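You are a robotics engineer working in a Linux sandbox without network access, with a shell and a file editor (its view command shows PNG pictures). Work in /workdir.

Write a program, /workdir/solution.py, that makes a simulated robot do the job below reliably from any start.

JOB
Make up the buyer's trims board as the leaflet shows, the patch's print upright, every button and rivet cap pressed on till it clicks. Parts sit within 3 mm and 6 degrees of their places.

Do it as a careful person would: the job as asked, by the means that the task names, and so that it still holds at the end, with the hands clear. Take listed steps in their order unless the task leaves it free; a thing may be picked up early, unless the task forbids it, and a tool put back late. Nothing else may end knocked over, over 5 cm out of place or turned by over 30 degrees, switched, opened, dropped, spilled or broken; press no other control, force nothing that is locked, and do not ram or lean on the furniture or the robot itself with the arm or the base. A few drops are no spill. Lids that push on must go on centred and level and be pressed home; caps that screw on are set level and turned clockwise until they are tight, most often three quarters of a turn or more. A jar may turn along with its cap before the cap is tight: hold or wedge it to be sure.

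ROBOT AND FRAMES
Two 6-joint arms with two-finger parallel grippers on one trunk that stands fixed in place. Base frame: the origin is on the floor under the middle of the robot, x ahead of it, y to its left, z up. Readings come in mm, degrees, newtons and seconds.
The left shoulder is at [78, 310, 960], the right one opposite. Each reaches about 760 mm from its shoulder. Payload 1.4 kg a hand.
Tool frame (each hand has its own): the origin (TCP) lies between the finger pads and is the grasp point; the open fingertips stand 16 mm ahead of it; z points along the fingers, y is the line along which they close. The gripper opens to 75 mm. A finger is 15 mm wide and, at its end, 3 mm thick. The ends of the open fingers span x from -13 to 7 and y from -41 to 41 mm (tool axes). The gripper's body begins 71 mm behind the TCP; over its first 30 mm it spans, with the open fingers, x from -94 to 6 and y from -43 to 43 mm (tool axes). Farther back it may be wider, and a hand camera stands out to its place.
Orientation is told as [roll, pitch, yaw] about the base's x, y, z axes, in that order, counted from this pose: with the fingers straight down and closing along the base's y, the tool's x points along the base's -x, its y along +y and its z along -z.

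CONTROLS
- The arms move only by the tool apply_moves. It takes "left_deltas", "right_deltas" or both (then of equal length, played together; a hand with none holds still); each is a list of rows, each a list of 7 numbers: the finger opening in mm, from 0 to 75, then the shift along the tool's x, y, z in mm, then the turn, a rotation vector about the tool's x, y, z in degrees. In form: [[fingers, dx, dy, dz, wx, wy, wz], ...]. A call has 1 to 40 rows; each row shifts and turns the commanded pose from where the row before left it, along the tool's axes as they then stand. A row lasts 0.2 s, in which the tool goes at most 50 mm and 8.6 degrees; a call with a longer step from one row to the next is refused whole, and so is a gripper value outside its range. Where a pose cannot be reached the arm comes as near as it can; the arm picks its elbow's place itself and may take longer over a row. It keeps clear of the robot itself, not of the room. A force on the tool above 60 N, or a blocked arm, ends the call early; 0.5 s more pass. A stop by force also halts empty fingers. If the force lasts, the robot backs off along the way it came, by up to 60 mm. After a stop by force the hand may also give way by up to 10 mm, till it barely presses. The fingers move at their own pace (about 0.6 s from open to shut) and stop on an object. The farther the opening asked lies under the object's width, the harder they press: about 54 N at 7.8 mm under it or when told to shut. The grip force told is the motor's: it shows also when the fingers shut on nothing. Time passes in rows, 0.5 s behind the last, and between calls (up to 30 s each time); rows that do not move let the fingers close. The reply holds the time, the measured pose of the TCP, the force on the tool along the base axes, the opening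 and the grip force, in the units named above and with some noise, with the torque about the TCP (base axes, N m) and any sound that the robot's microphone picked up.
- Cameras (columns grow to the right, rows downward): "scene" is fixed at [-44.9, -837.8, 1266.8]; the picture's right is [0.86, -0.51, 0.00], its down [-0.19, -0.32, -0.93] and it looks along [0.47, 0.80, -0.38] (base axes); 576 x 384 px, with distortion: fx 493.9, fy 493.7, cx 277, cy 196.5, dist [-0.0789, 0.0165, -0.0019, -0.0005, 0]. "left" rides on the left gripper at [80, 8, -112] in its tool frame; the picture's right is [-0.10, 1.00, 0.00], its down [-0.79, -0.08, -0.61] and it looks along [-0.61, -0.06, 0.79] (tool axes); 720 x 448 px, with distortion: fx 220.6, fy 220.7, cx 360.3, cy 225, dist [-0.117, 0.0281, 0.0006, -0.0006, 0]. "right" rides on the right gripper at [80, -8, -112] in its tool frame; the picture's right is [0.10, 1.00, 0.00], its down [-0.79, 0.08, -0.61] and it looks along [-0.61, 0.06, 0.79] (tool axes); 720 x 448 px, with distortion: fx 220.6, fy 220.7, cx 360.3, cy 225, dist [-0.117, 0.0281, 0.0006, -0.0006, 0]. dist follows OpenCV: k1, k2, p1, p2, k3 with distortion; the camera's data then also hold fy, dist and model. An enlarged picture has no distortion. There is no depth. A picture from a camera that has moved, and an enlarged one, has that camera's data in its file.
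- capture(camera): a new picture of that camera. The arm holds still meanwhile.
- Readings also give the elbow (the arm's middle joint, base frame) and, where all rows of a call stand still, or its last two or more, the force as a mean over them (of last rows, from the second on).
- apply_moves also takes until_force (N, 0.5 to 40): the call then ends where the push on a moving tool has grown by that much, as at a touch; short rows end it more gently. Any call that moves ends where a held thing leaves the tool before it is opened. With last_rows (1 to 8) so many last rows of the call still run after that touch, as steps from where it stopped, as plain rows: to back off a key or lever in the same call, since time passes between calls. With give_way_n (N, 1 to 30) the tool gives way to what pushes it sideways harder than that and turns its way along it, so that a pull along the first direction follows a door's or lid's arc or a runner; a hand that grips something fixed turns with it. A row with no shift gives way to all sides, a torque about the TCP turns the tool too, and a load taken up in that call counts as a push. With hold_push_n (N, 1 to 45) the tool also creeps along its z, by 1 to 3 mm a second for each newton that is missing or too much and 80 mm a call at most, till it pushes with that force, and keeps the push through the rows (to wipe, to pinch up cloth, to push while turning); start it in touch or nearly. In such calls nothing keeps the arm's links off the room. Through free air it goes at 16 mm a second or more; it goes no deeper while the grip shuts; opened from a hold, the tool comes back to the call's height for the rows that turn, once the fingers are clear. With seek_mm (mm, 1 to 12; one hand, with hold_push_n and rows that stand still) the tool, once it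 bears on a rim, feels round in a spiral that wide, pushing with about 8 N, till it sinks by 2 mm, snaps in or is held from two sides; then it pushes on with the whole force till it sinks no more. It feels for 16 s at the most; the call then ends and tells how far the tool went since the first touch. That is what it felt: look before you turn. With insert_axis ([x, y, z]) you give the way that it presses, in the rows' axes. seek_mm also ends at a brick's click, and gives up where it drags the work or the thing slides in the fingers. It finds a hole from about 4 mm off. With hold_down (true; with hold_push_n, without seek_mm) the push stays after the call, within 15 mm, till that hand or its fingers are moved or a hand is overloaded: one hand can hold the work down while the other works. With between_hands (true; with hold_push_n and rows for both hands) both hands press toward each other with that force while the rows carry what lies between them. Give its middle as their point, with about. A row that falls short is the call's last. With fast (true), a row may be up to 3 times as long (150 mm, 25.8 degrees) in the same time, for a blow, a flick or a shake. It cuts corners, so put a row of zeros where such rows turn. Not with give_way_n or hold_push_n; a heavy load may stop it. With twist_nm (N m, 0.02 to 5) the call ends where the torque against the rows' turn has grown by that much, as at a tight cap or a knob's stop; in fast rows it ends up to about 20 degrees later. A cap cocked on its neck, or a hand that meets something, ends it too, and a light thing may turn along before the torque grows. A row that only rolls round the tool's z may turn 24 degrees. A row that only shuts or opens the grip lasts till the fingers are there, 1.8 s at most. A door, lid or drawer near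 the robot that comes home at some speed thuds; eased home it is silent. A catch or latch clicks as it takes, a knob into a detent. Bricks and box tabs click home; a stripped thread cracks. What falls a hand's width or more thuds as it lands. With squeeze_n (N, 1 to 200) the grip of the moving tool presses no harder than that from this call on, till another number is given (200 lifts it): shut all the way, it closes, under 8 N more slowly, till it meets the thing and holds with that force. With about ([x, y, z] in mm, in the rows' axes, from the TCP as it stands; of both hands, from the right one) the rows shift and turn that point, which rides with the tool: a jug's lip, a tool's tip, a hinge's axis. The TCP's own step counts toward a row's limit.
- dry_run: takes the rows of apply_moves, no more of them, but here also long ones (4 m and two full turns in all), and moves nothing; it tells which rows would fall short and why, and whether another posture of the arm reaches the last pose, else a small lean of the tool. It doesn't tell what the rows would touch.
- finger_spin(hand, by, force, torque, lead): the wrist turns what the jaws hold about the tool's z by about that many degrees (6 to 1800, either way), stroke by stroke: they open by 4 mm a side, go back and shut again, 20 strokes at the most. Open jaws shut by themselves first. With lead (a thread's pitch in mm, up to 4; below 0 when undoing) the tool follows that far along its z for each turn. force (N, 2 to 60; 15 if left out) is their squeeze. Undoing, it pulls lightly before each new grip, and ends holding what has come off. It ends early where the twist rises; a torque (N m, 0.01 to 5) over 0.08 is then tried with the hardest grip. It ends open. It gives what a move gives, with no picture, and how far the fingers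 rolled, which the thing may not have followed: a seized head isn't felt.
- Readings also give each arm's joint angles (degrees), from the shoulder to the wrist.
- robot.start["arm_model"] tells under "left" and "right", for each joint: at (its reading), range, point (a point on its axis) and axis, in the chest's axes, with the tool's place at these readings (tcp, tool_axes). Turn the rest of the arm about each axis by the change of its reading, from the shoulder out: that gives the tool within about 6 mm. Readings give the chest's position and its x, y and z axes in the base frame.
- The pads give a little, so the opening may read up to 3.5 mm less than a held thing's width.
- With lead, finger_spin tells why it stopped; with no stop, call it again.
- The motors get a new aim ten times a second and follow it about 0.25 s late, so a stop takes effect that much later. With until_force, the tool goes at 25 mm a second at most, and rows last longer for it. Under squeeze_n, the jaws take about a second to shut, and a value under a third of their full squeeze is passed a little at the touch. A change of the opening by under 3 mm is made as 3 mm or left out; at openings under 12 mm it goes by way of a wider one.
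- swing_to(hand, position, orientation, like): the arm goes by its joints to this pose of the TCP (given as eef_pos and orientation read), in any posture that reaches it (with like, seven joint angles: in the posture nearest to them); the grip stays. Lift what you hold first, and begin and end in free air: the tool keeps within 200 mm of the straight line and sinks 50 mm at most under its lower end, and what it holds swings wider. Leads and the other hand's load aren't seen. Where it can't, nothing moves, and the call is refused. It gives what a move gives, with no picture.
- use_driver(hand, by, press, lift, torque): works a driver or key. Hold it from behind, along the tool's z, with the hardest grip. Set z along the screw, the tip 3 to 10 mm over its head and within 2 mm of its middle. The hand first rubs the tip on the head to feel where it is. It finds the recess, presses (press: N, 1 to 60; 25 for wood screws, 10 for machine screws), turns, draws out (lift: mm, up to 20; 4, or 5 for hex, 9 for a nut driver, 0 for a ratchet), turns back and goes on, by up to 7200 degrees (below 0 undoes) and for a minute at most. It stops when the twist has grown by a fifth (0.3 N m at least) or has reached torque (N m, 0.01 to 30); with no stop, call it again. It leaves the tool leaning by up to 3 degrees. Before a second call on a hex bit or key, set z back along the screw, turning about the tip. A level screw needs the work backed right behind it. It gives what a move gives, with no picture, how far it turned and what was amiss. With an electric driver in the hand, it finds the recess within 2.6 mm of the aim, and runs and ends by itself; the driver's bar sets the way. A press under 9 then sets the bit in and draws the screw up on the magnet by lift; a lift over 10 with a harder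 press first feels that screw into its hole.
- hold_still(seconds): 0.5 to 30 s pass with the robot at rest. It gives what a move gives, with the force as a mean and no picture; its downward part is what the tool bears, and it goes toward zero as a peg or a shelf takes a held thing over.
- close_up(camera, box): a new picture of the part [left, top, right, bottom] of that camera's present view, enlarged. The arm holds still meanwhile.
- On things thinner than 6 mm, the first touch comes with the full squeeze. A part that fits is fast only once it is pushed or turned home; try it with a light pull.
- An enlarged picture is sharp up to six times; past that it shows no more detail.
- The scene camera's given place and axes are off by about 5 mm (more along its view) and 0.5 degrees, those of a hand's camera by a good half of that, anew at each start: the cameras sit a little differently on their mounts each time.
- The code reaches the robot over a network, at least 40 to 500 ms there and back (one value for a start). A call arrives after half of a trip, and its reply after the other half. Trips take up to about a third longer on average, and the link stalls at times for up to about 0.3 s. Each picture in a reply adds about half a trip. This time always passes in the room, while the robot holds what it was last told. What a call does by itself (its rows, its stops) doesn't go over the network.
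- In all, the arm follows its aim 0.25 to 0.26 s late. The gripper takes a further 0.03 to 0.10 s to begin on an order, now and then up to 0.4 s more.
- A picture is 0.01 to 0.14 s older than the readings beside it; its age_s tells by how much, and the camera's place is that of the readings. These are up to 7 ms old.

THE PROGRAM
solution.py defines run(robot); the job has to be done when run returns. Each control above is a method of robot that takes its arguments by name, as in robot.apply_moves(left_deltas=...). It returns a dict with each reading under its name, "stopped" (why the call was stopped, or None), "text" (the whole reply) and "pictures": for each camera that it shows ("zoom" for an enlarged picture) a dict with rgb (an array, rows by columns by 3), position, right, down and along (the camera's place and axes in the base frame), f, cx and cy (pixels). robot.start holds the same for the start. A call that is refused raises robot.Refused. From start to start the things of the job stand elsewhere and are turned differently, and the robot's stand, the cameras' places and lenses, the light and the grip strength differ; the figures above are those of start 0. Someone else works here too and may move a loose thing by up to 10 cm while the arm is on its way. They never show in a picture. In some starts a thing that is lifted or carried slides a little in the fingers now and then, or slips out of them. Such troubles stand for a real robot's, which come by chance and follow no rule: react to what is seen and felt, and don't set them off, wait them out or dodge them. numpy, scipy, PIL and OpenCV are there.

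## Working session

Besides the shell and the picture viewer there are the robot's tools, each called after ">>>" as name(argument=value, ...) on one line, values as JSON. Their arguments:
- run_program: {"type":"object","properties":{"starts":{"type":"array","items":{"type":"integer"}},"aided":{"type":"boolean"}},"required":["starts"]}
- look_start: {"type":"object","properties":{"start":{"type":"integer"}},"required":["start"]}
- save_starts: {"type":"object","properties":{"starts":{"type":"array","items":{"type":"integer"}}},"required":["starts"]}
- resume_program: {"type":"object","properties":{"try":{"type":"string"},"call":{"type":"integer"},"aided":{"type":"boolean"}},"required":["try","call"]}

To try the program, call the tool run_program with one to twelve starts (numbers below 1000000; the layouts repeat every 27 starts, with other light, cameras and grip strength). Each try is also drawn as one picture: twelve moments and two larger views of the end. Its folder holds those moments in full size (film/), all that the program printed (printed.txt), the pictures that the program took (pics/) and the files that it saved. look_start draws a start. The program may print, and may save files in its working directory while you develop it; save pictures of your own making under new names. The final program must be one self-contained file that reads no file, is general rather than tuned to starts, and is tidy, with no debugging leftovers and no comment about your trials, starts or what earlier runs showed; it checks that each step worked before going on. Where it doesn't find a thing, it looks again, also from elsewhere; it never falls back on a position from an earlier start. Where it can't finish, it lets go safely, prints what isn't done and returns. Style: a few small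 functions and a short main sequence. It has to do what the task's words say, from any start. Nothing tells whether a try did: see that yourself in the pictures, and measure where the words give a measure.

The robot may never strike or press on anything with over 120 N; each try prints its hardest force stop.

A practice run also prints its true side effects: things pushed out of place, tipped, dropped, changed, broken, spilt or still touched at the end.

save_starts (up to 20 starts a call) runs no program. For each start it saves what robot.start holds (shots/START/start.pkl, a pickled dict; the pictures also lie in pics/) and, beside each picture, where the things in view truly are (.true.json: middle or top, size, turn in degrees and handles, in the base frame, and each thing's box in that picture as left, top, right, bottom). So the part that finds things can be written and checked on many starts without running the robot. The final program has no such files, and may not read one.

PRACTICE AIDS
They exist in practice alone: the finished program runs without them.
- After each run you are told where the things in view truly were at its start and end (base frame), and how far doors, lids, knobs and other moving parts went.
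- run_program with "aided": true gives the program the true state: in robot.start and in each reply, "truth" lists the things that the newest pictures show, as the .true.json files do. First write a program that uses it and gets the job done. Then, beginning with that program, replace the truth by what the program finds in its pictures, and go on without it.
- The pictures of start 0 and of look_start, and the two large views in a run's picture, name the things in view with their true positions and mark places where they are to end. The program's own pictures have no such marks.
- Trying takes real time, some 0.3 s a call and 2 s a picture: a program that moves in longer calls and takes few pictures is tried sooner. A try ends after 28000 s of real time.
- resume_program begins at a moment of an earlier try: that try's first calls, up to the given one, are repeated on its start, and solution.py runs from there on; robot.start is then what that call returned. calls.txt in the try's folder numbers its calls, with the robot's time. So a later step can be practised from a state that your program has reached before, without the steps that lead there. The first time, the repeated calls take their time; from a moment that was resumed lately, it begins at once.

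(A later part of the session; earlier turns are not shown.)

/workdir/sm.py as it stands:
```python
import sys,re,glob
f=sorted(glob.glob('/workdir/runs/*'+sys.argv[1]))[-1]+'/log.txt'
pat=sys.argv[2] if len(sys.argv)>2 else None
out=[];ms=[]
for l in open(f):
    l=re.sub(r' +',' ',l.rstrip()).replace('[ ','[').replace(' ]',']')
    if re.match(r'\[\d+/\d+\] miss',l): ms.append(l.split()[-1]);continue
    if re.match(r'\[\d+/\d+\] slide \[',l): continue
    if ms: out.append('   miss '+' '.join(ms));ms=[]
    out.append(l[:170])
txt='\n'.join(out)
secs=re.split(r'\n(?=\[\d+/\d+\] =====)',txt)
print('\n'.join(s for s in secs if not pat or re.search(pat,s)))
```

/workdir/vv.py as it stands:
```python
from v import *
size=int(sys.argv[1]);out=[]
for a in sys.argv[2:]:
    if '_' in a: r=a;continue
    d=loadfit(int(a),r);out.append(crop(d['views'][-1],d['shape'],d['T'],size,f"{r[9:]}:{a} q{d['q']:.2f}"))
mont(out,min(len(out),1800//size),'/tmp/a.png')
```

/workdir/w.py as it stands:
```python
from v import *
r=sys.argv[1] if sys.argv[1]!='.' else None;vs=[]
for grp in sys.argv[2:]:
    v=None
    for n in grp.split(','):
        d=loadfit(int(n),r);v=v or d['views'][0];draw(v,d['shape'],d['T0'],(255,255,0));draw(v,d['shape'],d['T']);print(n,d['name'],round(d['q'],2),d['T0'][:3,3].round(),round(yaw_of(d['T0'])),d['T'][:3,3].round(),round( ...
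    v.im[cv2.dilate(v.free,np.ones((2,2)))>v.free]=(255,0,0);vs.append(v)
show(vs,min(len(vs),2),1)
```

>>> run_program(starts=[109,110,111,113,116,117,119,120,123,125,126,127])

```text
start 109: the program ran to its end; ended at 1651 s after 1042 calls; force stops 0; side effects: none; picture: runs/040_start109/film.png
truly, at the start (base frame, mm): trims board middle [448.0, 88.0, 767.0], turned 161.0 degrees; button fly sample middle [539.0, 477.0, 767.0], turned -84.0 degrees; zip sample middle [545.0, 413.0, 769.0], turned -84.0 degrees; waistband patch middle [605.0, 335.0, 767.0], turned -84.0 degrees; pocket sample middle [511.0, 324.0, 767.0], turned -84.0 degrees; sample spool middle [558.0, -87.0, 775.0], turned -79.0 degrees; sample spool middle [587.0, -234.0, 775.0], turned -79.0 degrees; fly button middle [470.0, -207.0, 770.0], turned -79.0 degrees; fly button middle [450.0, -109.0, 770.0], turned -79.0 degrees; fly button middle [480.0, -256.0, 770.0], turned -79.0 degrees; fly button middle [460.0, -158.0, 770.0], turned -79.0 degrees; seat bush middle [517.0, 593.0, 761.0], turned -86.0 degrees; sample rest middle [547.0, 393.0, 756.0], turned -84.0 degrees; seat bush middle [513.0, 653.0, 761.0], turned -86.0 degrees; beehive spring middle [577.0, 598.0, 765.0], turned -86.0 degrees; seat bush middle [509.0, 713.0, 761.0], turned -86.0 degrees
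truly, at the end (base frame, mm): trims board middle [451.0, 95.0, 767.0], turned 161.0 degrees; button fly sample middle [537.0, 58.0, 762.0], turned 161.0 degrees; zip sample middle [486.0, 76.0, 764.0], turned 161.0 degrees; waistband patch middle [381.0, 61.0, 762.0], turned 161.0 degrees; pocket sample middle [439.0, 128.0, 762.0], turned 161.0 degrees; sample spool middle [366.0, 131.0, 778.0], turned -42.0 degrees; sample spool middle [382.0, 176.0, 778.0], turned -23.0 degrees; fly button middle [520.0, 7.0, 769.0], turned -55.0 degrees; fly button middle [532.0, 41.0, 769.0], turned -66.0 degrees; fly button middle [544.0, 75.0, 769.0], turned -41.0 degrees; fly button middle [556.0, 109.0, 769.0], turned -57.0 degrees; rivet cap middle [465.0, 13.0, 768.0], turned -64.0 degrees; rivet cap middle [509.0, 139.0, 768.0], turned -50.0 degrees; rivet cap middle [408.0, 52.0, 768.0], turned -41.0 degrees; rivet cap middle [354.0, 71.0, 768.0], turned -25.0 degrees; rivet cap middle [451.0, 102.0, 768.0], turned -44.0 degrees
The board is made up.

start 110: the program ran to its end; ended at 1361 s after 808 calls; force stops 0; side effects: none; picture: runs/040_start110/film.png
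truly, at the start (base frame, mm): trims board middle [414.0, 114.0, 758.0], turned 163.0 degrees; button fly sample middle [403.0, 507.0, 758.0], turned -80.0 degrees; zip sample middle [415.0, 443.0, 760.0], turned -80.0 degrees; waistband patch middle [481.0, 370.0, 758.0], turned -80.0 degrees; pocket sample middle [388.0, 352.0, 758.0], turned -80.0 degrees; sample spool middle [573.0, -90.0, 766.0], turned -76.0 degrees; sample spool middle [610.0, -235.0, 766.0], turned -76.0 degrees; fly button middle [491.0, -214.0, 761.0], turned -76.0 degrees; fly button middle [467.0, -117.0, 761.0], turned -76.0 degrees; fly button middle [503.0, -262.0, 761.0], turned -76.0 degrees; fly button middle [479.0, -165.0, 761.0], turned -76.0 degrees; rivet cap middle [520.0, -103.0, 760.0], turned -76.0 degrees; rivet cap middle [532.0, -152.0, 760.0], turned -76.0 degrees; rivet cap middle [545.0, -200.0, 760.0], turned -76.0 degrees; rivet cap middle [557.0, -249.0, 760.0], turned -76.0 degrees; rivet cap middle [586.0, -138.0, 760.0], turned -76.0 degrees
truly, at the end (base frame, mm): trims board middle [408.0, 112.0, 758.0], turned 162.0 degrees; button fly sample middle [495.0, 77.0, 753.0], turned 162.0 degrees; zip sample middle [444.0, 94.0, 755.0], turned 163.0 degrees; waistband patch middle [339.0, 77.0, 753.0], turned 163.0 degrees; pocket sample middle [396.0, 145.0, 753.0], turned 163.0 degrees; sample spool middle [322.0, 146.0, 769.0], turned -35.0 degrees; sample spool middle [336.0, 191.0, 769.0], turned -15.0 degrees; fly button middle [480.0, 26.0, 760.0], turned -50.0 degrees; fly button middle [490.0, 61.0, 760.0], turned -59.0 degrees; fly button middle [501.0, 95.0, 760.0], turned -37.0 degrees; fly button middle [512.0, 129.0, 760.0], turned -53.0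 degrees; rivet cap middle [424.0, 30.0, 759.0], turned -59.0 degrees; rivet cap middle [465.0, 158.0, 759.0], turned -51.0 degrees; rivet cap middle [366.0, 68.0, 759.0], turned -37.0 degrees; rivet cap middle [312.0, 85.0, 759.0], turned -17.0 degrees; rivet cap middle [407.0, 119.0, 759.0], turned -36.0 degrees
The board is made up.

start 111: the program ran to its end; ended at 1740 s after 889 calls; force stops 0; side effects: none; picture: runs/040_start111/film.png
truly, at the start (base frame, mm): trims board middle [590.0, -61.0, 750.0], turned -93.0 degrees; button fly sample middle [549.0, 328.0, 750.0], turned -85.0 degrees; zip sample middle [555.0, 263.0, 752.0], turned -85.0 degrees; waistband patch middle [613.0, 184.0, 750.0], turned -85.0 degrees; pocket sample middle [521.0, 176.0, 750.0], turned -85.0 degrees; sample spool middle [549.0, -286.0, 758.0], turned -93.0 degrees; sample spool middle [540.0, -436.0, 758.0], turned -93.0 degrees; fly button middle [433.0, -380.0, 753.0], turned -93.0 degrees; fly button middle [439.0, -280.0, 753.0], turned -93.0 degrees; fly button middle [430.0, -430.0, 753.0], turned -93.0 degrees; fly button middle [436.0, -330.0, 753.0], turned -93.0 degrees; rivet cap middle [494.0, -283.0, 752.0], turned -93.0 degrees; rivet cap middle [491.0, -333.0, 752.0], turned -93.0 degrees; rivet cap middle [488.0, -383.0, 752.0], turned -93.0 degrees; rivet cap middle [485.0, -433.0, 752.0], turned -93.0 degrees; rivet cap middle [546.0, -336.0, 752.0], turned -93.0 degrees
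truly, at the end (base frame, mm): trims board middle [586.0, -44.0, 750.0], turned -91.0 degrees; button fly sample middle [593.0, 49.0, 745.0], turned -91.0 degrees; zip sample middle [592.0, -5.0, 747.0], turned -91.0 degrees; waistband patch middle [640.0, -101.0, 745.0], turned -91.0 degrees; pocket sample middle [555.0, -66.0, 745.0], turned -92.0 degrees; sample spool middle [578.0, -136.0, 761.0], turned -69.0 degrees; sample spool middle [530.0, -135.0, 761.0], turned -46.0 degrees; fly button middle [648.0, 49.0, 752.0], turned -40.0 degrees; fly button middle [612.0, 49.0, 752.0], turned -56.0 degrees; fly button middle [576.0, 50.0, 752.0], turned -27.0 degrees; fly button middle [540.0, 50.0, 752.0], turned -39.0 degrees; rivet cap middle [660.0, -6.0, 751.0], turned -61.0 degrees; rivet cap middle [526.0, -3.0, 751.0], turned -43.0 degrees; rivet cap middle [641.0, -72.0, 751.0], turned -42.0 degrees; rivet cap middle [640.0, -129.0, 751.0], turned -51.0 degrees; rivet cap middle [580.0, -47.0, 751.0], turned -46.0 degrees
The board is made up.

start 113: the program ran to its end; ended at 1420 s after 826 calls; force stops 0; side effects: none; picture: runs/040_start113/film.png
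truly, at the start (base frame, mm): trims board middle [501.0, 56.0, 767.0], turned -78.0 degrees; button fly sample middle [394.0, 443.0, 767.0], turned -65.0 degrees; zip sample middle [422.0, 384.0, 769.0], turned -65.0 degrees; waistband patch middle [505.0, 330.0, 767.0], turned -65.0 degrees; pocket sample middle [421.0, 291.0, 767.0], turned -65.0 degrees; sample spool middle [598.0, -148.0, 775.0], turned -66.0 degrees; sample spool middle [659.0, -285.0, 775.0], turned -66.0 degrees; fly button middle [538.0, -285.0, 770.0], turned -66.0 degrees; fly button middle [498.0, -193.0, 770.0], turned -66.0 degrees; fly button middle [559.0, -330.0, 770.0], turned -66.0 degrees; fly button middle [518.0, -239.0, 770.0], turned -66.0 degrees; sample rest middle [430.0, 366.0, 756.0], turned -65.0 degrees
truly, at the end (base frame, mm): trims board middle [505.0, 58.0, 767.0], turned -79.0 degrees; button fly sample middle [492.0, 150.0, 762.0], turned -79.0 degrees; zip sample middle [502.0, 98.0, 764.0], turned -79.0 degrees; waistband patch middle [568.0, 15.0, 762.0], turned -79.0 degrees; pocket sample middle [478.0, 31.0, 762.0], turned -80.0 degrees; sample spool middle [516.0, -34.0, 778.0], turned -53.0 degrees; sample spool middle [469.0, -42.0, 778.0], turned -35.0 degrees; fly button middle [546.0, 161.0, 769.0], turned -21.0 degrees; fly button middle [510.0, 155.0, 769.0], turned -32.0 degrees; fly button middle [475.0, 148.0, 769.0], turned -10.0 degrees; fly button middle [440.0, 141.0, 769.0], turned -25.0 degrees; rivet cap middle [569.0, 111.0, 768.0], turned -37.0 degrees; rivet cap middle [437.0, 86.0, 768.0], turned -27.0 degrees; rivet cap middle [564.0, 42.0, 768.0], turned -39.0 degrees; rivet cap middle [574.0, -14.0, 768.0], turned -38.0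 degrees; rivet cap middle [499.0, 54.0, 768.0], turned -38.0 degrees
The board is made up.

start 116: the program ran to its end; ended at 463 s after 358 calls; force stops 0; side effects: none; picture: runs/040_start116/film.png
truly, at the start (base frame, mm): trims board middle [431.0, 125.0, 763.0], turned 167.0 degrees; button fly sample middle [561.0, 480.0, 763.0], turned -100.0 degrees; zip sample middle [550.0, 416.0, 765.0], turned -100.0 degrees; waistband patch middle [587.0, 325.0, 763.0], turned -100.0 degrees; pocket sample middle [494.0, 341.0, 763.0], turned -100.0 degrees; sample spool middle [560.0, -99.0, 771.0], turned -119.0 degrees; sample spool middle [488.0, -231.0, 771.0], turned -119.0 degrees; fly button middle [416.0, -134.0, 766.0], turned -119.0 degrees; fly button middle [463.0, -46.0, 766.0], turned -119.0 degrees; fly button middle [392.0, -178.0, 766.0], turned -119.0 degrees; fly button middle [439.0, -90.0, 766.0], turned -119.0 degrees; rivet board middle [480.0, -141.0, 754.0], turned -119.0 degrees; sample rest middle [546.0, 397.0, 753.0], turned -100.0 degrees
truly, at the end (base frame, mm): trims board middle [431.0, 125.0, 763.0], turned 167.0 degrees; button fly sample middle [561.0, 480.0, 763.0], turned -100.0 degrees; zip sample middle [550.0, 416.0, 765.0], turned -100.0 degrees; waistband patch middle [587.0, 325.0, 763.0], turned -100.0 degrees; pocket sample middle [417.0, 158.0, 765.0], turned 163.0 degrees; sample spool middle [560.0, -99.0, 771.0], turned -119.0 degrees; sample spool middle [488.0, -231.0, 771.0], turned -119.0 degrees; fly button middle [416.0, -134.0, 766.0], turned -119.0 degrees; fly button middle [463.0, -46.0, 766.0], turned -119.0 degrees; fly button middle [392.0, -178.0, 766.0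], turned -119.0 degrees; fly button middle [439.0, -90.0, 766.0], turned -119.0 degrees; rivet cap middle [512.0, -73.0, 765.0], turned -119.0 degrees; rivet cap middle [488.0, -116.0, 765.0], turned -119.0 degrees; rivet cap middle [464.0, -160.0, 765.0], turned -119.0 degrees; rivet cap middle [440.0, -204.0, 765.0], turned -119.0 degrees; rivet cap middle [536.0, -143.0, 765.0], turned -119.0 degrees
GIVEN UP the pocket cannot be got home
Stopped: the left arm cannot reach there
Not done: pocket, patch, zip, fly, gold button, silver button, black button, red button, rivet cap, rivet cap, rivet cap, rivet cap, rivet cap, rivet cap, spool, spool

start 117: the program ran to its end; ended at 1885 s after 1097 calls; force stops 0; side effects: none; picture: runs/040_start117/film.png
truly, at the start (base frame, mm): trims board middle [352.0, -28.0, 750.0], turned 79.0 degrees; button fly sample middle [540.0, 347.0, 750.0], turned -91.0 degrees; zip sample middle [539.0, 282.0, 752.0], turned -91.0 degrees; waistband patch middle [589.0, 197.0, 750.0], turned -91.0 degrees; pocket sample middle [496.0, 199.0, 750.0], turned -91.0 degrees; sample spool middle [444.0, -244.0, 758.0], turned -110.0 degrees; sample spool middle [394.0, -385.0, 758.0], turned -110.0 degrees; fly button middle [307.0, -301.0, 753.0], turned -110.0 degrees; fly button middle [341.0, -207.0, 753.0], turned -110.0 degrees; fly button middle [290.0, -348.0, 753.0], turned -110.0 degrees; fly button middle [324.0, -254.0, 753.0], turned -110.0 degrees; rivet cap middle [359.0, -320.0, 752.0], turned -110.0 degrees; rivet cap middle [342.0, -367.0, 752.0], turned -110.0 degrees; rivet board middle [372.0, -298.0, 741.0], turned -110.0 degrees
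truly, at the end (base frame, mm): trims board middle [353.0, -30.0, 750.0], turned 79.0 degrees; button fly sample middle [330.0, -121.0, 745.0], turned 79.0 degrees; zip sample middle [340.0, -68.0, 747.0], turned 80.0 degrees; waistband patch middle [310.0, 34.0, 745.0], turned 79.0 degrees; pocket sample middle [387.0, -13.0, 745.0], turned 80.0 degrees; sample spool middle [376.0, 59.0, 761.0], turned -71.0 degrees; sample spool middle [423.0, 51.0, 761.0], turned -52.0 degrees; fly button middle [277.0, -111.0, 753.0], turned -68.0 degrees; fly button middle [312.0, -118.0, 753.0], turned -90.0 degrees; fly button middle [347.0, -124.0, 753.0], turned -66.0 degrees; fly button middle [383.0, -131.0, 753.0], turned -92.0 degrees; rivet cap middle [274.0, -56.0, 752.0], turned -78.0 degrees; rivet cap middle [405.0, -80.0, 752.0], turned -83.0 degrees; rivet cap middle [304.0, 6.0, 752.0], turned -54.0 degrees; rivet cap middle [314.0, 62.0, 752.0], turned -49.0 degrees; rivet cap middle [359.0, -28.0, 752.0], turned -69.0 degrees
The board is made up.

start 119: the program ran to its end; ended at 1905 s after 965 calls; force stops 0; side effects: none; picture: runs/040_start119/film.png
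truly, at the start (base frame, mm): trims board middle [451.0, 104.0, 760.0], turned -176.0 degrees; button fly sample middle [531.0, 466.0, 760.0], turned -65.0 degrees; zip sample middle [558.0, 407.0, 762.0], turned -65.0 degrees; waistband patch middle [640.0, 352.0, 760.0], turned -65.0 degrees; pocket sample middle [558.0, 314.0, 760.0], turned -65.0 degrees; sample spool middle [480.0, -99.0, 768.0], turned -99.0 degrees; sample spool middle [456.0, -247.0, 768.0], turned -99.0 degrees; fly button middle [355.0, -180.0, 763.0], turned -99.0 degrees; fly button middle [371.0, -81.0, 763.0], turned -99.0 degrees; fly button middle [347.0, -229.0, 763.0], turned -99.0 degrees; fly button middle [363.0, -130.0, 763.0], turned -99.0 degrees; rivet cap middle [426.0, -90.0, 762.0], turned -99.0 degrees; rivet cap middle [418.0, -139.0, 762.0], turned -99.0 degrees; rivet cap middle [409.0, -189.0, 762.0], turned -99.0 degrees; rivet cap middle [401.0, -238.0, 762.0], turned -99.0 degrees; rivet board middle [418.0, -165.0, 751.0], turned -99.0 degrees
truly, at the end (base frame, mm): trims board middle [447.0, 125.0, 760.0], turned 159.0 degrees; button fly sample middle [532.0, 86.0, 755.0], turned 160.0 degrees; zip sample middle [481.0, 104.0, 757.0], turned 159.0 degrees; waistband patch middle [376.0, 92.0, 755.0], turned 160.0 degrees; pocket sample middle [437.0, 161.0, 755.0], turned 161.0 degrees; sample spool middle [363.0, 163.0, 771.0], turned -89.0 degrees; sample spool middle [380.0, 208.0, 771.0], turned -68.0 degrees; fly button middle [514.0, 35.0, 763.0], turned -105.0 degrees; fly button middle [527.0, 69.0, 763.0], turned -100.0 degrees; fly button middle [539.0, 103.0, 763.0], turned -94.0 degrees; fly button middle [552.0, 136.0, 763.0], turned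 -88.0 degrees; rivet cap middle [459.0, 42.0, 762.0], turned -110.0 degrees; rivet cap middle [506.0, 168.0, 762.0], turned -95.0 degrees; rivet cap middle [403.0, 82.0, 762.0], turned -91.0 degrees; rivet cap middle [350.0, 102.0, 762.0], turned -77.0 degrees; rivet cap middle [446.0, 131.0, 762.0], turned -71.0 degrees
The board is made up.

start 120: the program ran to its end; ended at 1357 s after 880 calls; force stops 0; side effects: none; picture: runs/040_start120/film.png
truly, at the start (base frame, mm): trims board middle [562.0, -124.0, 765.0], turned -97.0 degrees; button fly sample middle [668.0, 257.0, 765.0], turned -134.0 degrees; zip sample middle [622.0, 210.0, 767.0], turned -134.0 degrees; waistband patch middle [600.0, 114.0, 765.0], turned -134.0 degrees; pocket sample middle [536.0, 177.0, 765.0], turned -134.0 degrees; sample spool middle [540.0, -364.0, 773.0], turned -121.0 degrees; sample spool middle [463.0, -493.0, 773.0], turned -121.0 degrees; fly button middle [394.0, -394.0, 768.0], turned -121.0 degrees; fly button middle [445.0, -308.0, 768.0], turned -121.0 degrees; fly button middle [369.0, -437.0, 768.0], turned -121.0 degrees; fly button middle [419.0, -351.0, 768.0], turned -121.0 degrees; rivet cap middle [492.0, -336.0, 767.0], turned -121.0 degrees; rivet cap middle [467.0, -379.0, 767.0], turned -121.0 degrees; rivet cap middle [441.0, -422.0, 767.0], turned -121.0 degrees; rivet cap middle [416.0, -465.0, 767.0], turned -121.0 degrees; rivet cap middle [514.0, -407.0, 767.0], turned -121.0 degrees
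truly, at the end (base frame, mm): trims board middle [552.0, -109.0, 765.0], turned -97.0 degrees; button fly sample middle [569.0, -17.0, 760.0], turned -97.0 degrees; zip sample middle [562.0, -70.0, 762.0], turned -97.0 degrees; waistband patch middle [599.0, -170.0, 760.0], turned -97.0 degrees; pocket sample middle [520.0, -129.0, 760.0], turned -95.0 degrees; sample spool middle [535.0, -199.0, 776.0], turned -96.0 degrees; sample spool middle [487.0, -194.0, 776.0], turned -72.0 degrees; fly button middle [623.0, -23.0, 767.0], turned -70.0 degrees; fly button middle [587.0, -19.0, 767.0], turned -83.0 degrees; fly button middle [552.0, -14.0, 767.0], turned -55.0 degrees; fly button middle [516.0, -10.0, 767.0], turned -69.0 degrees; rivet cap middle [629.0, -78.0, 766.0], turned -86.0 degrees; rivet cap middle [496.0, -62.0, 766.0], turned -71.0 degrees; rivet cap middle [604.0, -142.0, 766.0], turned -83.0 degrees; rivet cap middle [597.0, -199.0, 766.0], turned -81.0 degrees; rivet cap middle [546.0, -111.0, 766.0], turned -81.0 degrees
The board is made up.

start 123: the program ran to its end; ended at 54 s after 65 calls; force stops 0; side effects: none; picture: runs/040_start123/film.png
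truly, at the start (base frame, mm): trims board middle [425.0, 101.0, 763.0], turned 164.0 degrees; button fly sample middle [628.0, 423.0, 763.0], turned -111.0 degrees; zip sample middle [605.0, 363.0, 765.0], turned -111.0 degrees; waistband patch middle [624.0, 266.0, 763.0], turned -111.0 degrees; pocket sample middle [537.0, 298.0, 763.0], turned -111.0 degrees; sample spool middle [498.0, -107.0, 771.0], turned -110.0 degrees; sample spool middle [448.0, -248.0, 771.0], turned -110.0 degrees; fly button middle [361.0, -164.0, 767.0], turned -110.0 degrees; fly button middle [394.0, -70.0, 767.0], turned -110.0 degrees; fly button middle [344.0, -211.0, 767.0], turned -110.0 degrees; fly button middle [378.0, -117.0, 767.0], turned -110.0 degrees; rivet board middle [426.0, -161.0, 754.0], turned -110.0 degrees
truly, at the end (base frame, mm): trims board middle [425.0, 101.0, 763.0], turned 164.0 degrees; button fly sample middle [628.0, 423.0, 763.0], turned -111.0 degrees; zip sample middle [605.0, 363.0, 765.0], turned -111.0 degrees; waistband patch middle [624.0, 266.0, 763.0], turned -111.0 degrees; pocket sample middle [537.0, 298.0, 763.0], turned -111.0 degrees; sample spool middle [498.0, -107.0, 771.0], turned -110.0 degrees; sample spool middle [448.0, -248.0, 771.0], turned -110.0 degrees; fly button middle [361.0, -164.0, 767.0], turned -110.0 degrees; fly button middle [394.0, -70.0, 767.0], turned -110.0 degrees; fly button middle [344.0, -211.0, 767.0], turned -110.0 degrees; fly button middle [378.0, -117.0, 767.0], turned -110.0 degrees; rivet cap middle [446.0, -88.0, 765.0], turned -110.0 degrees; rivet cap middle [429.0, -136.0, 765.0], turned -110.0 degrees; rivet cap middle [413.0, -183.0, 765.0], turned -110.0 degrees; rivet cap middle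 [396.0, -230.0, 765.0], turned -110.0 degrees; rivet cap middle [481.0, -154.0, 765.0], turned -110.0 degrees
Stopped: the sample rest is not to be seen
Not done: pocket, patch, zip, fly, gold button, silver button, black button, red button, rivet cap, rivet cap, rivet cap, rivet cap, rivet cap, rivet cap, spool, spool

start 125: the program ran to its end; ended at 1244 s after 772 calls; force stops 0; side effects: none; picture: runs/040_start125/film.png
truly, at the start (base frame, mm): trims board middle [440.0, 126.0, 755.0], turned 175.0 degrees; button fly sample middle [476.0, 515.0, 755.0], turned -86.0 degrees; zip sample middle [481.0, 450.0, 757.0], turned -86.0 degrees; waistband patch middle [538.0, 370.0, 755.0], turned -86.0 degrees; pocket sample middle [444.0, 363.0, 755.0], turned -86.0 degrees; sample spool middle [469.0, -36.0, 763.0], turned -69.0 degrees; sample spool middle [521.0, -177.0, 763.0], turned -69.0 degrees; fly button middle [401.0, -169.0, 759.0], turned -69.0 degrees; fly button middle [366.0, -75.0, 759.0], turned -69.0 degrees; fly button middle [419.0, -216.0, 759.0], turned -69.0 degrees; fly button middle [383.0, -122.0, 759.0], turned -69.0 degrees; rivet board middle [448.0, -124.0, 746.0], turned -69.0 degrees; sample rest middle [482.0, 430.0, 745.0], turned -86.0 degrees
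truly, at the end (base frame, mm): trims board middle [439.0, 129.0, 755.0], turned 178.0 degrees; button fly sample middle [532.0, 120.0, 750.0], turned 178.0 degrees; zip sample middle [478.0, 122.0, 752.0], turned 178.0 degrees; waistband patch middle [382.0, 76.0, 750.0], turned 178.0 degrees; pocket sample middle [417.0, 160.0, 750.0], turned 179.0 degrees; sample spool middle [346.0, 138.0, 766.0], turned -39.0 degrees; sample spool middle [348.0, 187.0, 766.0], turned -18.0 degrees; fly button middle [531.0, 66.0, 758.0], turned -48.0 degrees; fly button middle [532.0, 102.0, 758.0], turned -44.0 degrees; fly button middle [533.0, 138.0, 758.0], turned -34.0 degrees; fly button middle [534.0, 174.0, 758.0], turned -34.0 degrees; rivet cap middle [476.0, 55.0, 757.0], turned -52.0 degrees; rivet cap middle [481.0, 189.0, 757.0], turned -39.0 degrees; rivet cap middle [353.0, 77.0, 757.0], turned -23.0 degrees; rivet cap middle [436.0, 135.0, 757.0], turned -44.0 degrees; rivet cap middle [398.0, 137.0, 757.0], turned -33.0 degrees
The board is made up.

start 126: the program ran to its end; ended at 1730 s after 996 calls; force stops 0; side effects: none; picture: runs/040_start126/film.png
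truly, at the start (base frame, mm): trims board middle [427.0, 149.0, 758.0], turned 13.0 degrees; button fly sample middle [527.0, 528.0, 758.0], turned -106.0 degrees; zip sample middle [510.0, 466.0, 760.0], turned -106.0 degrees; waistband patch middle [537.0, 371.0, 758.0], turned -106.0 degrees; pocket sample middle [447.0, 396.0, 758.0], turned -106.0 degrees; sample spool middle [544.0, -68.0, 766.0], turned -105.0 degrees; sample spool middle [505.0, -212.0, 766.0], turned -105.0 degrees; fly button middle [412.0, -135.0, 762.0], turned -105.0 degrees; fly button middle [438.0, -39.0, 762.0], turned -105.0 degrees; fly button middle [399.0, -184.0, 762.0], turned -105.0 degrees; fly button middle [425.0, -87.0, 762.0], turned -105.0 degrees; rivet board middle [476.0, -127.0, 749.0], turned -105.0 degrees; sample rest middle [504.0, 447.0, 748.0], turned -106.0 degrees
truly, at the end (base frame, mm): trims board middle [425.0, 157.0, 758.0], turned 2.0 degrees; button fly sample middle [331.0, 159.0, 753.0], turned 2.0 degrees; zip sample middle [385.0, 161.0, 755.0], turned 2.0 degrees; waistband patch middle [478.0, 214.0, 753.0], turned 2.0 degrees; pocket sample middle [448.0, 127.0, 753.0], turned 0.0 degrees; sample spool middle [517.0, 155.0, 769.0], turned -89.0 degrees; sample spool middle [519.0, 107.0, 769.0], turned -78.0 degrees; fly button middle [329.0, 214.0, 761.0], turned -67.0 degrees; fly button middle [331.0, 178.0, 761.0], turned -82.0 degrees; fly button middle [332.0, 142.0, 761.0], turned -70.0 degrees; fly button middle [333.0, 106.0, 761.0], turned -84.0 degrees; rivet cap middle [383.0, 229.0, 760.0], turned -80.0 degrees; rivet cap middle [388.0, 95.0, 760.0], turned -83.0 degrees; rivet cap middle [450.0, 213.0, 760.0], turned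 -75.0 degrees; rivet cap middle [507.0, 215.0, 760.0], turned -67.0 degrees; rivet cap middle [429.0, 151.0, 760.0], turned -71.0 degrees
The board is made up.

start 127: the program ran to its end; ended at 1025 s after 653 calls; force stops 0; side effects: none; picture: runs/040_start127/film.png
truly, at the start (base frame, mm): trims board middle [346.0, 136.0, 764.0], turned 170.0 degrees; button fly sample middle [474.0, 463.0, 764.0], turned -90.0 degrees; zip sample middle [474.0, 398.0, 766.0], turned -90.0 degrees; waistband patch middle [527.0, 314.0, 764.0], turned -90.0 degrees; pocket sample middle [432.0, 313.0, 764.0], turned -90.0 degrees; sample spool middle [519.0, -180.0, 772.0], turned -127.0 degrees; sample spool middle [429.0, -300.0, 772.0], turned -127.0 degrees; fly button middle [371.0, -194.0, 767.0], turned -127.0 degrees; fly button middle [430.0, -114.0, 767.0], turned -127.0 degrees; fly button middle [341.0, -234.0, 767.0], turned -127.0 degrees; fly button middle [401.0, -154.0, 767.0], turned -127.0 degrees; rivet board middle [434.0, -210.0, 755.0], turned -127.0 degrees; sample rest middle [474.0, 378.0, 753.0], turned -90.0 degrees
truly, at the end (base frame, mm): trims board middle [356.0, 137.0, 764.0], turned 172.0 degrees; button fly sample middle [448.0, 116.0, 759.0], turned 171.0 degrees; zip sample middle [395.0, 124.0, 761.0], turned 172.0 degrees; waistband patch middle [293.0, 90.0, 759.0], turned 172.0 degrees; pocket sample middle [339.0, 170.0, 759.0], turned 171.0 degrees; sample spool middle [266.0, 156.0, 775.0], turned -75.0 degrees; sample spool middle [273.0, 203.0, 775.0], turned -58.0 degrees; fly button middle [441.0, 64.0, 766.0], turned -103.0 degrees; fly button middle [446.0, 99.0, 766.0], turned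 -107.0 degrees; fly button middle [451.0, 135.0, 766.0], turned -91.0 degrees; fly button middle [456.0, 170.0, 766.0], turned -94.0 degrees; rivet cap middle [385.0, 59.0, 765.0], turned -99.0 degrees; rivet cap middle [405.0, 191.0, 765.0], turned -86.0 degrees; rivet cap middle [322.0, 86.0, 765.0], turned -81.0 degrees; rivet cap middle [266.0, 95.0, 765.0], turned -69.0 degrees; rivet cap middle [354.0, 143.0, 765.0], turned -79.0 degrees
The board is made up.
```

```bash
cd /workdir; python3 sm.py 040_start116 | cut -c1-110 | grep -v '(trouble)' | head -70;  python3 sm.py 040_start123 | tail -8; python3 w.py 040_start123 6 7 8 9
```

```text
[0/4] calib [1.7 -3.96 1.55] [0.02]
[0/8] calib [1.7 -3.96 1.54] [0.02]
[0/12] calib [1.7 -3.97 1.54] [0.02]
[0/16] calib [1.69 -3.97 1.57] [0.02]
[0/22] calib [-2.05 4.35 4.33] [0.01]
[0/26] calib [-2.07 4.36 4.34] [0.01]
[0/30] calib [-2.03 4.35 4.37] [0.03]
[0/34] calib [-2.03 4.35 4.37] [0.03]
[4/40] orient [0.6 0.22 0.28 0.34 0.95 0.85 0.29 0.53]
[9/45] orient [0.96 0.22 0.69 0.14 0.96 0.9 0.69 0.26]
[14/52] orient [0.89 0.51 0.62 0.44 0.89 0.83 0.62 0.44]
[15/53] survey [(array([0., 0., 0.]), 0), (array([433., 119., 759.]), 165), (array([549., 390., 743.]), -101),
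[15/54] tones [5.49 0.14 0.23 5.83 0.02 0.04 4.8 0.02 0.02 5.43 0.37 0.]
[15/54] tones [4.93 0.19 0.28 4.46 -0.03 -0.1]
[15/54] ===== pocket [22. -24.]
[15/54] grip left yaw 90 tilt 5 0.4
   miss 2.95 0.57 0.61
[19/71] pinch 54.8 52.9
[19/73] pinch 55.8 55.9
[19/75] pinch 55.2 55.1
[19/75] gripped [-1.68 1.53 -0.4] 55.1
[21/81] held q0.93 [-0.11 0.83 -0.27] [-3.2 -0.5 0.] 55.1
   miss 1.13 0.85
[25/88] held q0.98 [-0.06 -0.28 1.33] [5.1 0.8 0.] 55.1
[25/88] lowered [-0.93 -0.32 8.59 -0.93 -0.38 8.03] 4.6
   miss 1.32 0.64
[29/95] held q0.60 [-0.85 0.78 -3.42] [5.5 8.8 -3.5] 54.8
[29/95] lowered [0.65 2.35 10.37 0.1 0.13 4.35] 0
   miss 3.59 1.85 1.36
[34/104] held q0.67 [-1.22 0.91 -4.7] [8. 1.3 -4.3] 54.8
[34/104] lowered [0.55 2.56 7.12 0.44 -0.04 6.12] 0
   miss 1.99 0.78
[38/111] held q0.71 [0.22 3.37 1.97] [7.9 6.2 -2.6] 54.8
[38/111] lowered [0.58 1.82 10.69 0.33 0.11 6.61] 0
[38/111] TROUBLE the pocket does not go over its pins
[41/119] held q0.06 [1.37 0.75 0.77] [0.5 -0.4 -0.5] 55.1
[41/119] TROUBLE the pocket does not sit well in the fingers
[43/126] spot [305.03 -53.12 745.98] 180 9.590868865006037 159
[43/127] no swing
[43/128] TROUBLE the left arm cannot reach there
[45/136] spot [330.85 -51.18 745.93] 140 9.542333746143427 159
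[45/137] no swing
[45/138] TROUBLE the left arm cannot reach there
[47/146] spot [330.96 -51.18 745.84] 140 9.53941246284619 159
[47/147] no swing
[47/148] TROUBLE the left arm cannot reach there
[49/156] spot [305.24 -52.85 746.18] 180 9.5898423091119 159
[49/157] no swing
[49/158] TROUBLE the left arm cannot reach there
[51/166] spot [306.23 -51.22 746.05] 180 9.573841178112392 159
[51/167] no swing
[51/168] TROUBLE the left arm cannot reach there
[53/176] spot [331.16 -50.88 745.83] 140 9.533635440387563 159
[53/177] no swing
[53/178] TROUBLE the left arm cannot reach there
[55/186] spot [305.17 -53.35 746.08] 180 9.596523299582753 159
[55/187] no swing
[55/188] TROUBLE the left arm cannot reach there
[57/196] spot [331.02 -51.45 745.77] 140 9.537252885741681 159
[57/197] no swing
[57/198] TROUBLE the left arm cannot reach there
[59/206] spot [331.05 -51.3 745.77] 140 9.536654126997735 158
[59/207] no swing
[59/208] TROUBLE the left arm cannot reach there
[61/216] spot [305.01 -52.98 745.82] 180 9.587888794497127 159
[61/217] no swing
[61/218] TROUBLE the left arm cannot reach there
[63/226] spot [305.95 -51.21 746.12] 180 9.571505120312723 159
[63/227] no swing
[63/228] TROUBLE the left arm cannot reach there
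[39/56] orient [0.55 0.15 0.5 0.16 0.55 0.15 0.5 0.15]
[43/57] orient [0.64 0.25 0.67 0.15 0.64 0.09 0.67 0.16]
[47/61] orient [0.71 0.12 0.61 0.18 0.71 0.16 0.61 0.11]
[51/62] orient [0.48 0.21 0.59 0.16 0.48 0.11 0.59 0.25]
[55/63] orient [0.41 0.27 0.24 0.18 0.41 0.32 0.24 0.21]
[59/64] orient [0.48 0.15 0.47 0.16 0.48 0.15 0.47 0.15]
[63/65] orient [0.92 0.14 0.98 0.19 0.92 0.15 0.98 0.14]
[63/65] TIME 73 {'swing_to': 11, 'n_swing_to': 14, 'apply_moves': 6, 'n_apply_moves': 14, 'close_up': 28, 'n_close_up': 37}
6 sample rest 0.43 [586. 268. 745.] 69 [584. 269. 744.] 71 2.7
7 sample rest 0.42 [610. 280. 745.] 159 [642. 277. 724.] 157 9.0
8 sample rest 0.43 [586. 268. 745.] -111 [584. 269. 744.] -109 2.7
9 sample rest 0.42 [610. 280. 745.] -21 [642. 277. 724.] -23 9.0
```

View /tmp/a.png

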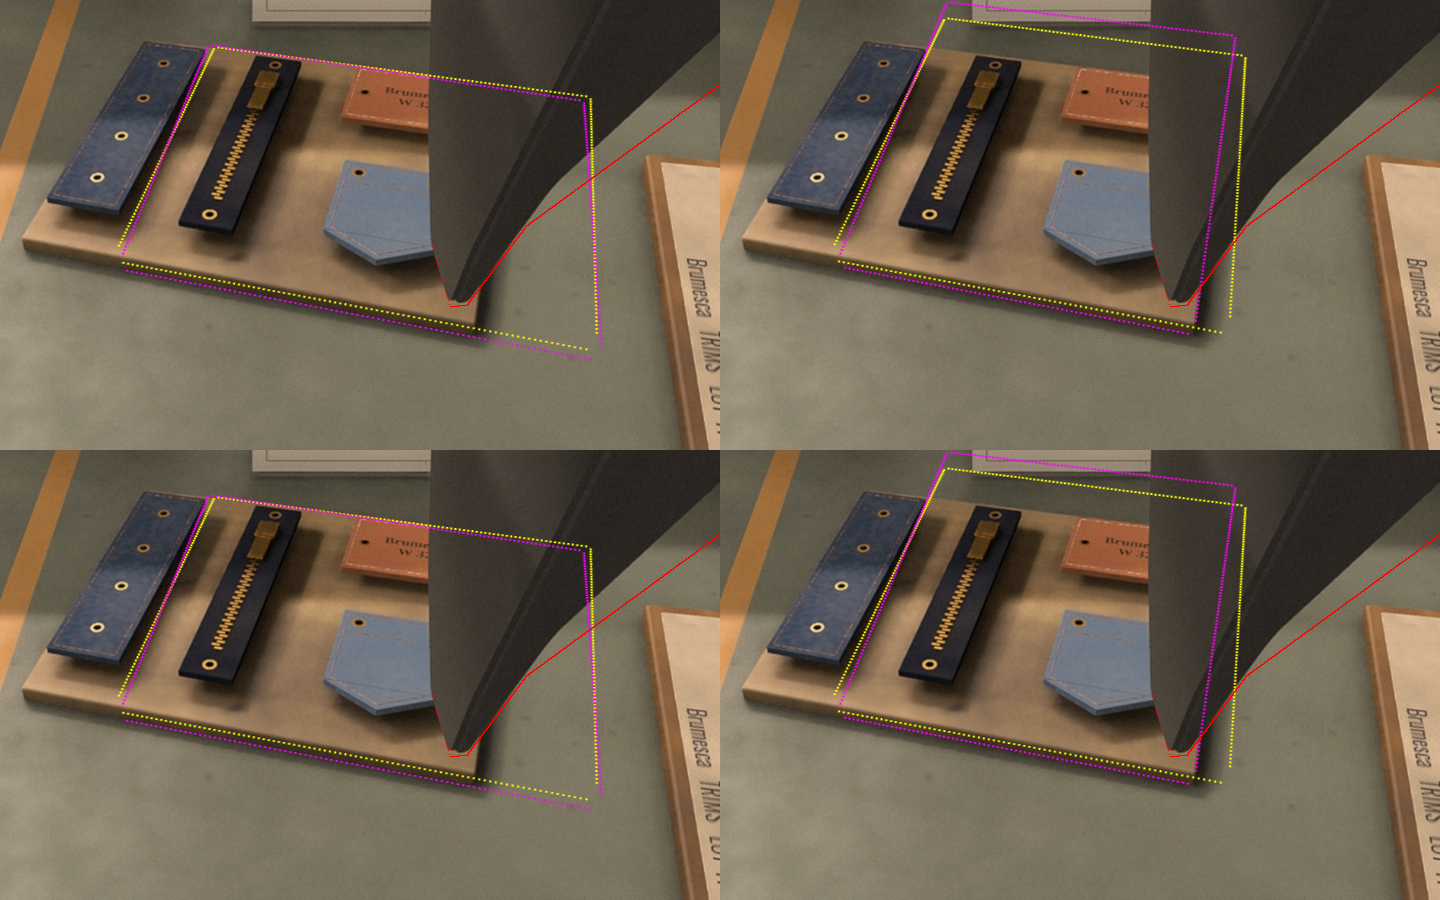

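```bash
cd /workdir && python3 sm.py 040_start123 | grep orient; python3 w.py 040_start123 24 44 61 | head; cp /tmp/a.png /tmp/b.png; python3 vv.py 450 040_start116 19 21 25 29 34 38 41
```

```text
[4/40] orient [0.33 0.27 0.95 0.81 0.36 0.48 0.6 0.16]
[9/45] orient [0.43 0.22 0.42 0.12 0.43 0.11 0.42 0.25]
[13/46] orient [0.51 0.15 0.5 0.15 0.51 0.15 0.5 0.15]
[17/47] orient [0.53 0.14 0.5 0.15 0.53 0.14 0.5 0.14]
[21/48] orient [0.29 0.22 0.45 0.35 0.29 0.33 0.45 0.26]
[23/49] orient [0.08 0.15 0.08 0.15]
[27/53] orient [0.52 0.21 0.37 0.19 0.52 0.4 0.37 0.37]
[31/54] orient [0.39 0.27 0.43 0.2 0.39 0.25 0.43 0.17]
[35/55] orient [0.66 0.12 0.81 0.14 0.66 0.15 0.81 0.13]
[39/56] orient [0.55 0.15 0.5 0.16 0.55 0.15 0.5 0.15]
[43/57] orient [0.64 0.25 0.67 0.15 0.64 0.09 0.67 0.16]
[47/61] orient [0.71 0.12 0.61 0.18 0.71 0.16 0.61 0.11]
[51/62] orient [0.48 0.21 0.59 0.16 0.48 0.11 0.59 0.25]
[55/63] orient [0.41 0.27 0.24 0.18 0.41 0.32 0.24 0.21]
[59/64] orient [0.48 0.15 0.47 0.16 0.48 0.15 0.47 0.15]
[63/65] orient [0.92 0.14 0.98 0.19 0.92 0.15 0.98 0.14]
24 sample rest 0.52 [646. 360. 745.] -19 [619. 363. 760.] -10 13.6
44 sample rest 0.71 [418.  88. 745.] -19 [405.  89. 758.] -19 1.8
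61 sample rest 0.98 [706. 568. 745.] 170 [707. 564. 745.] 169 0.3
```

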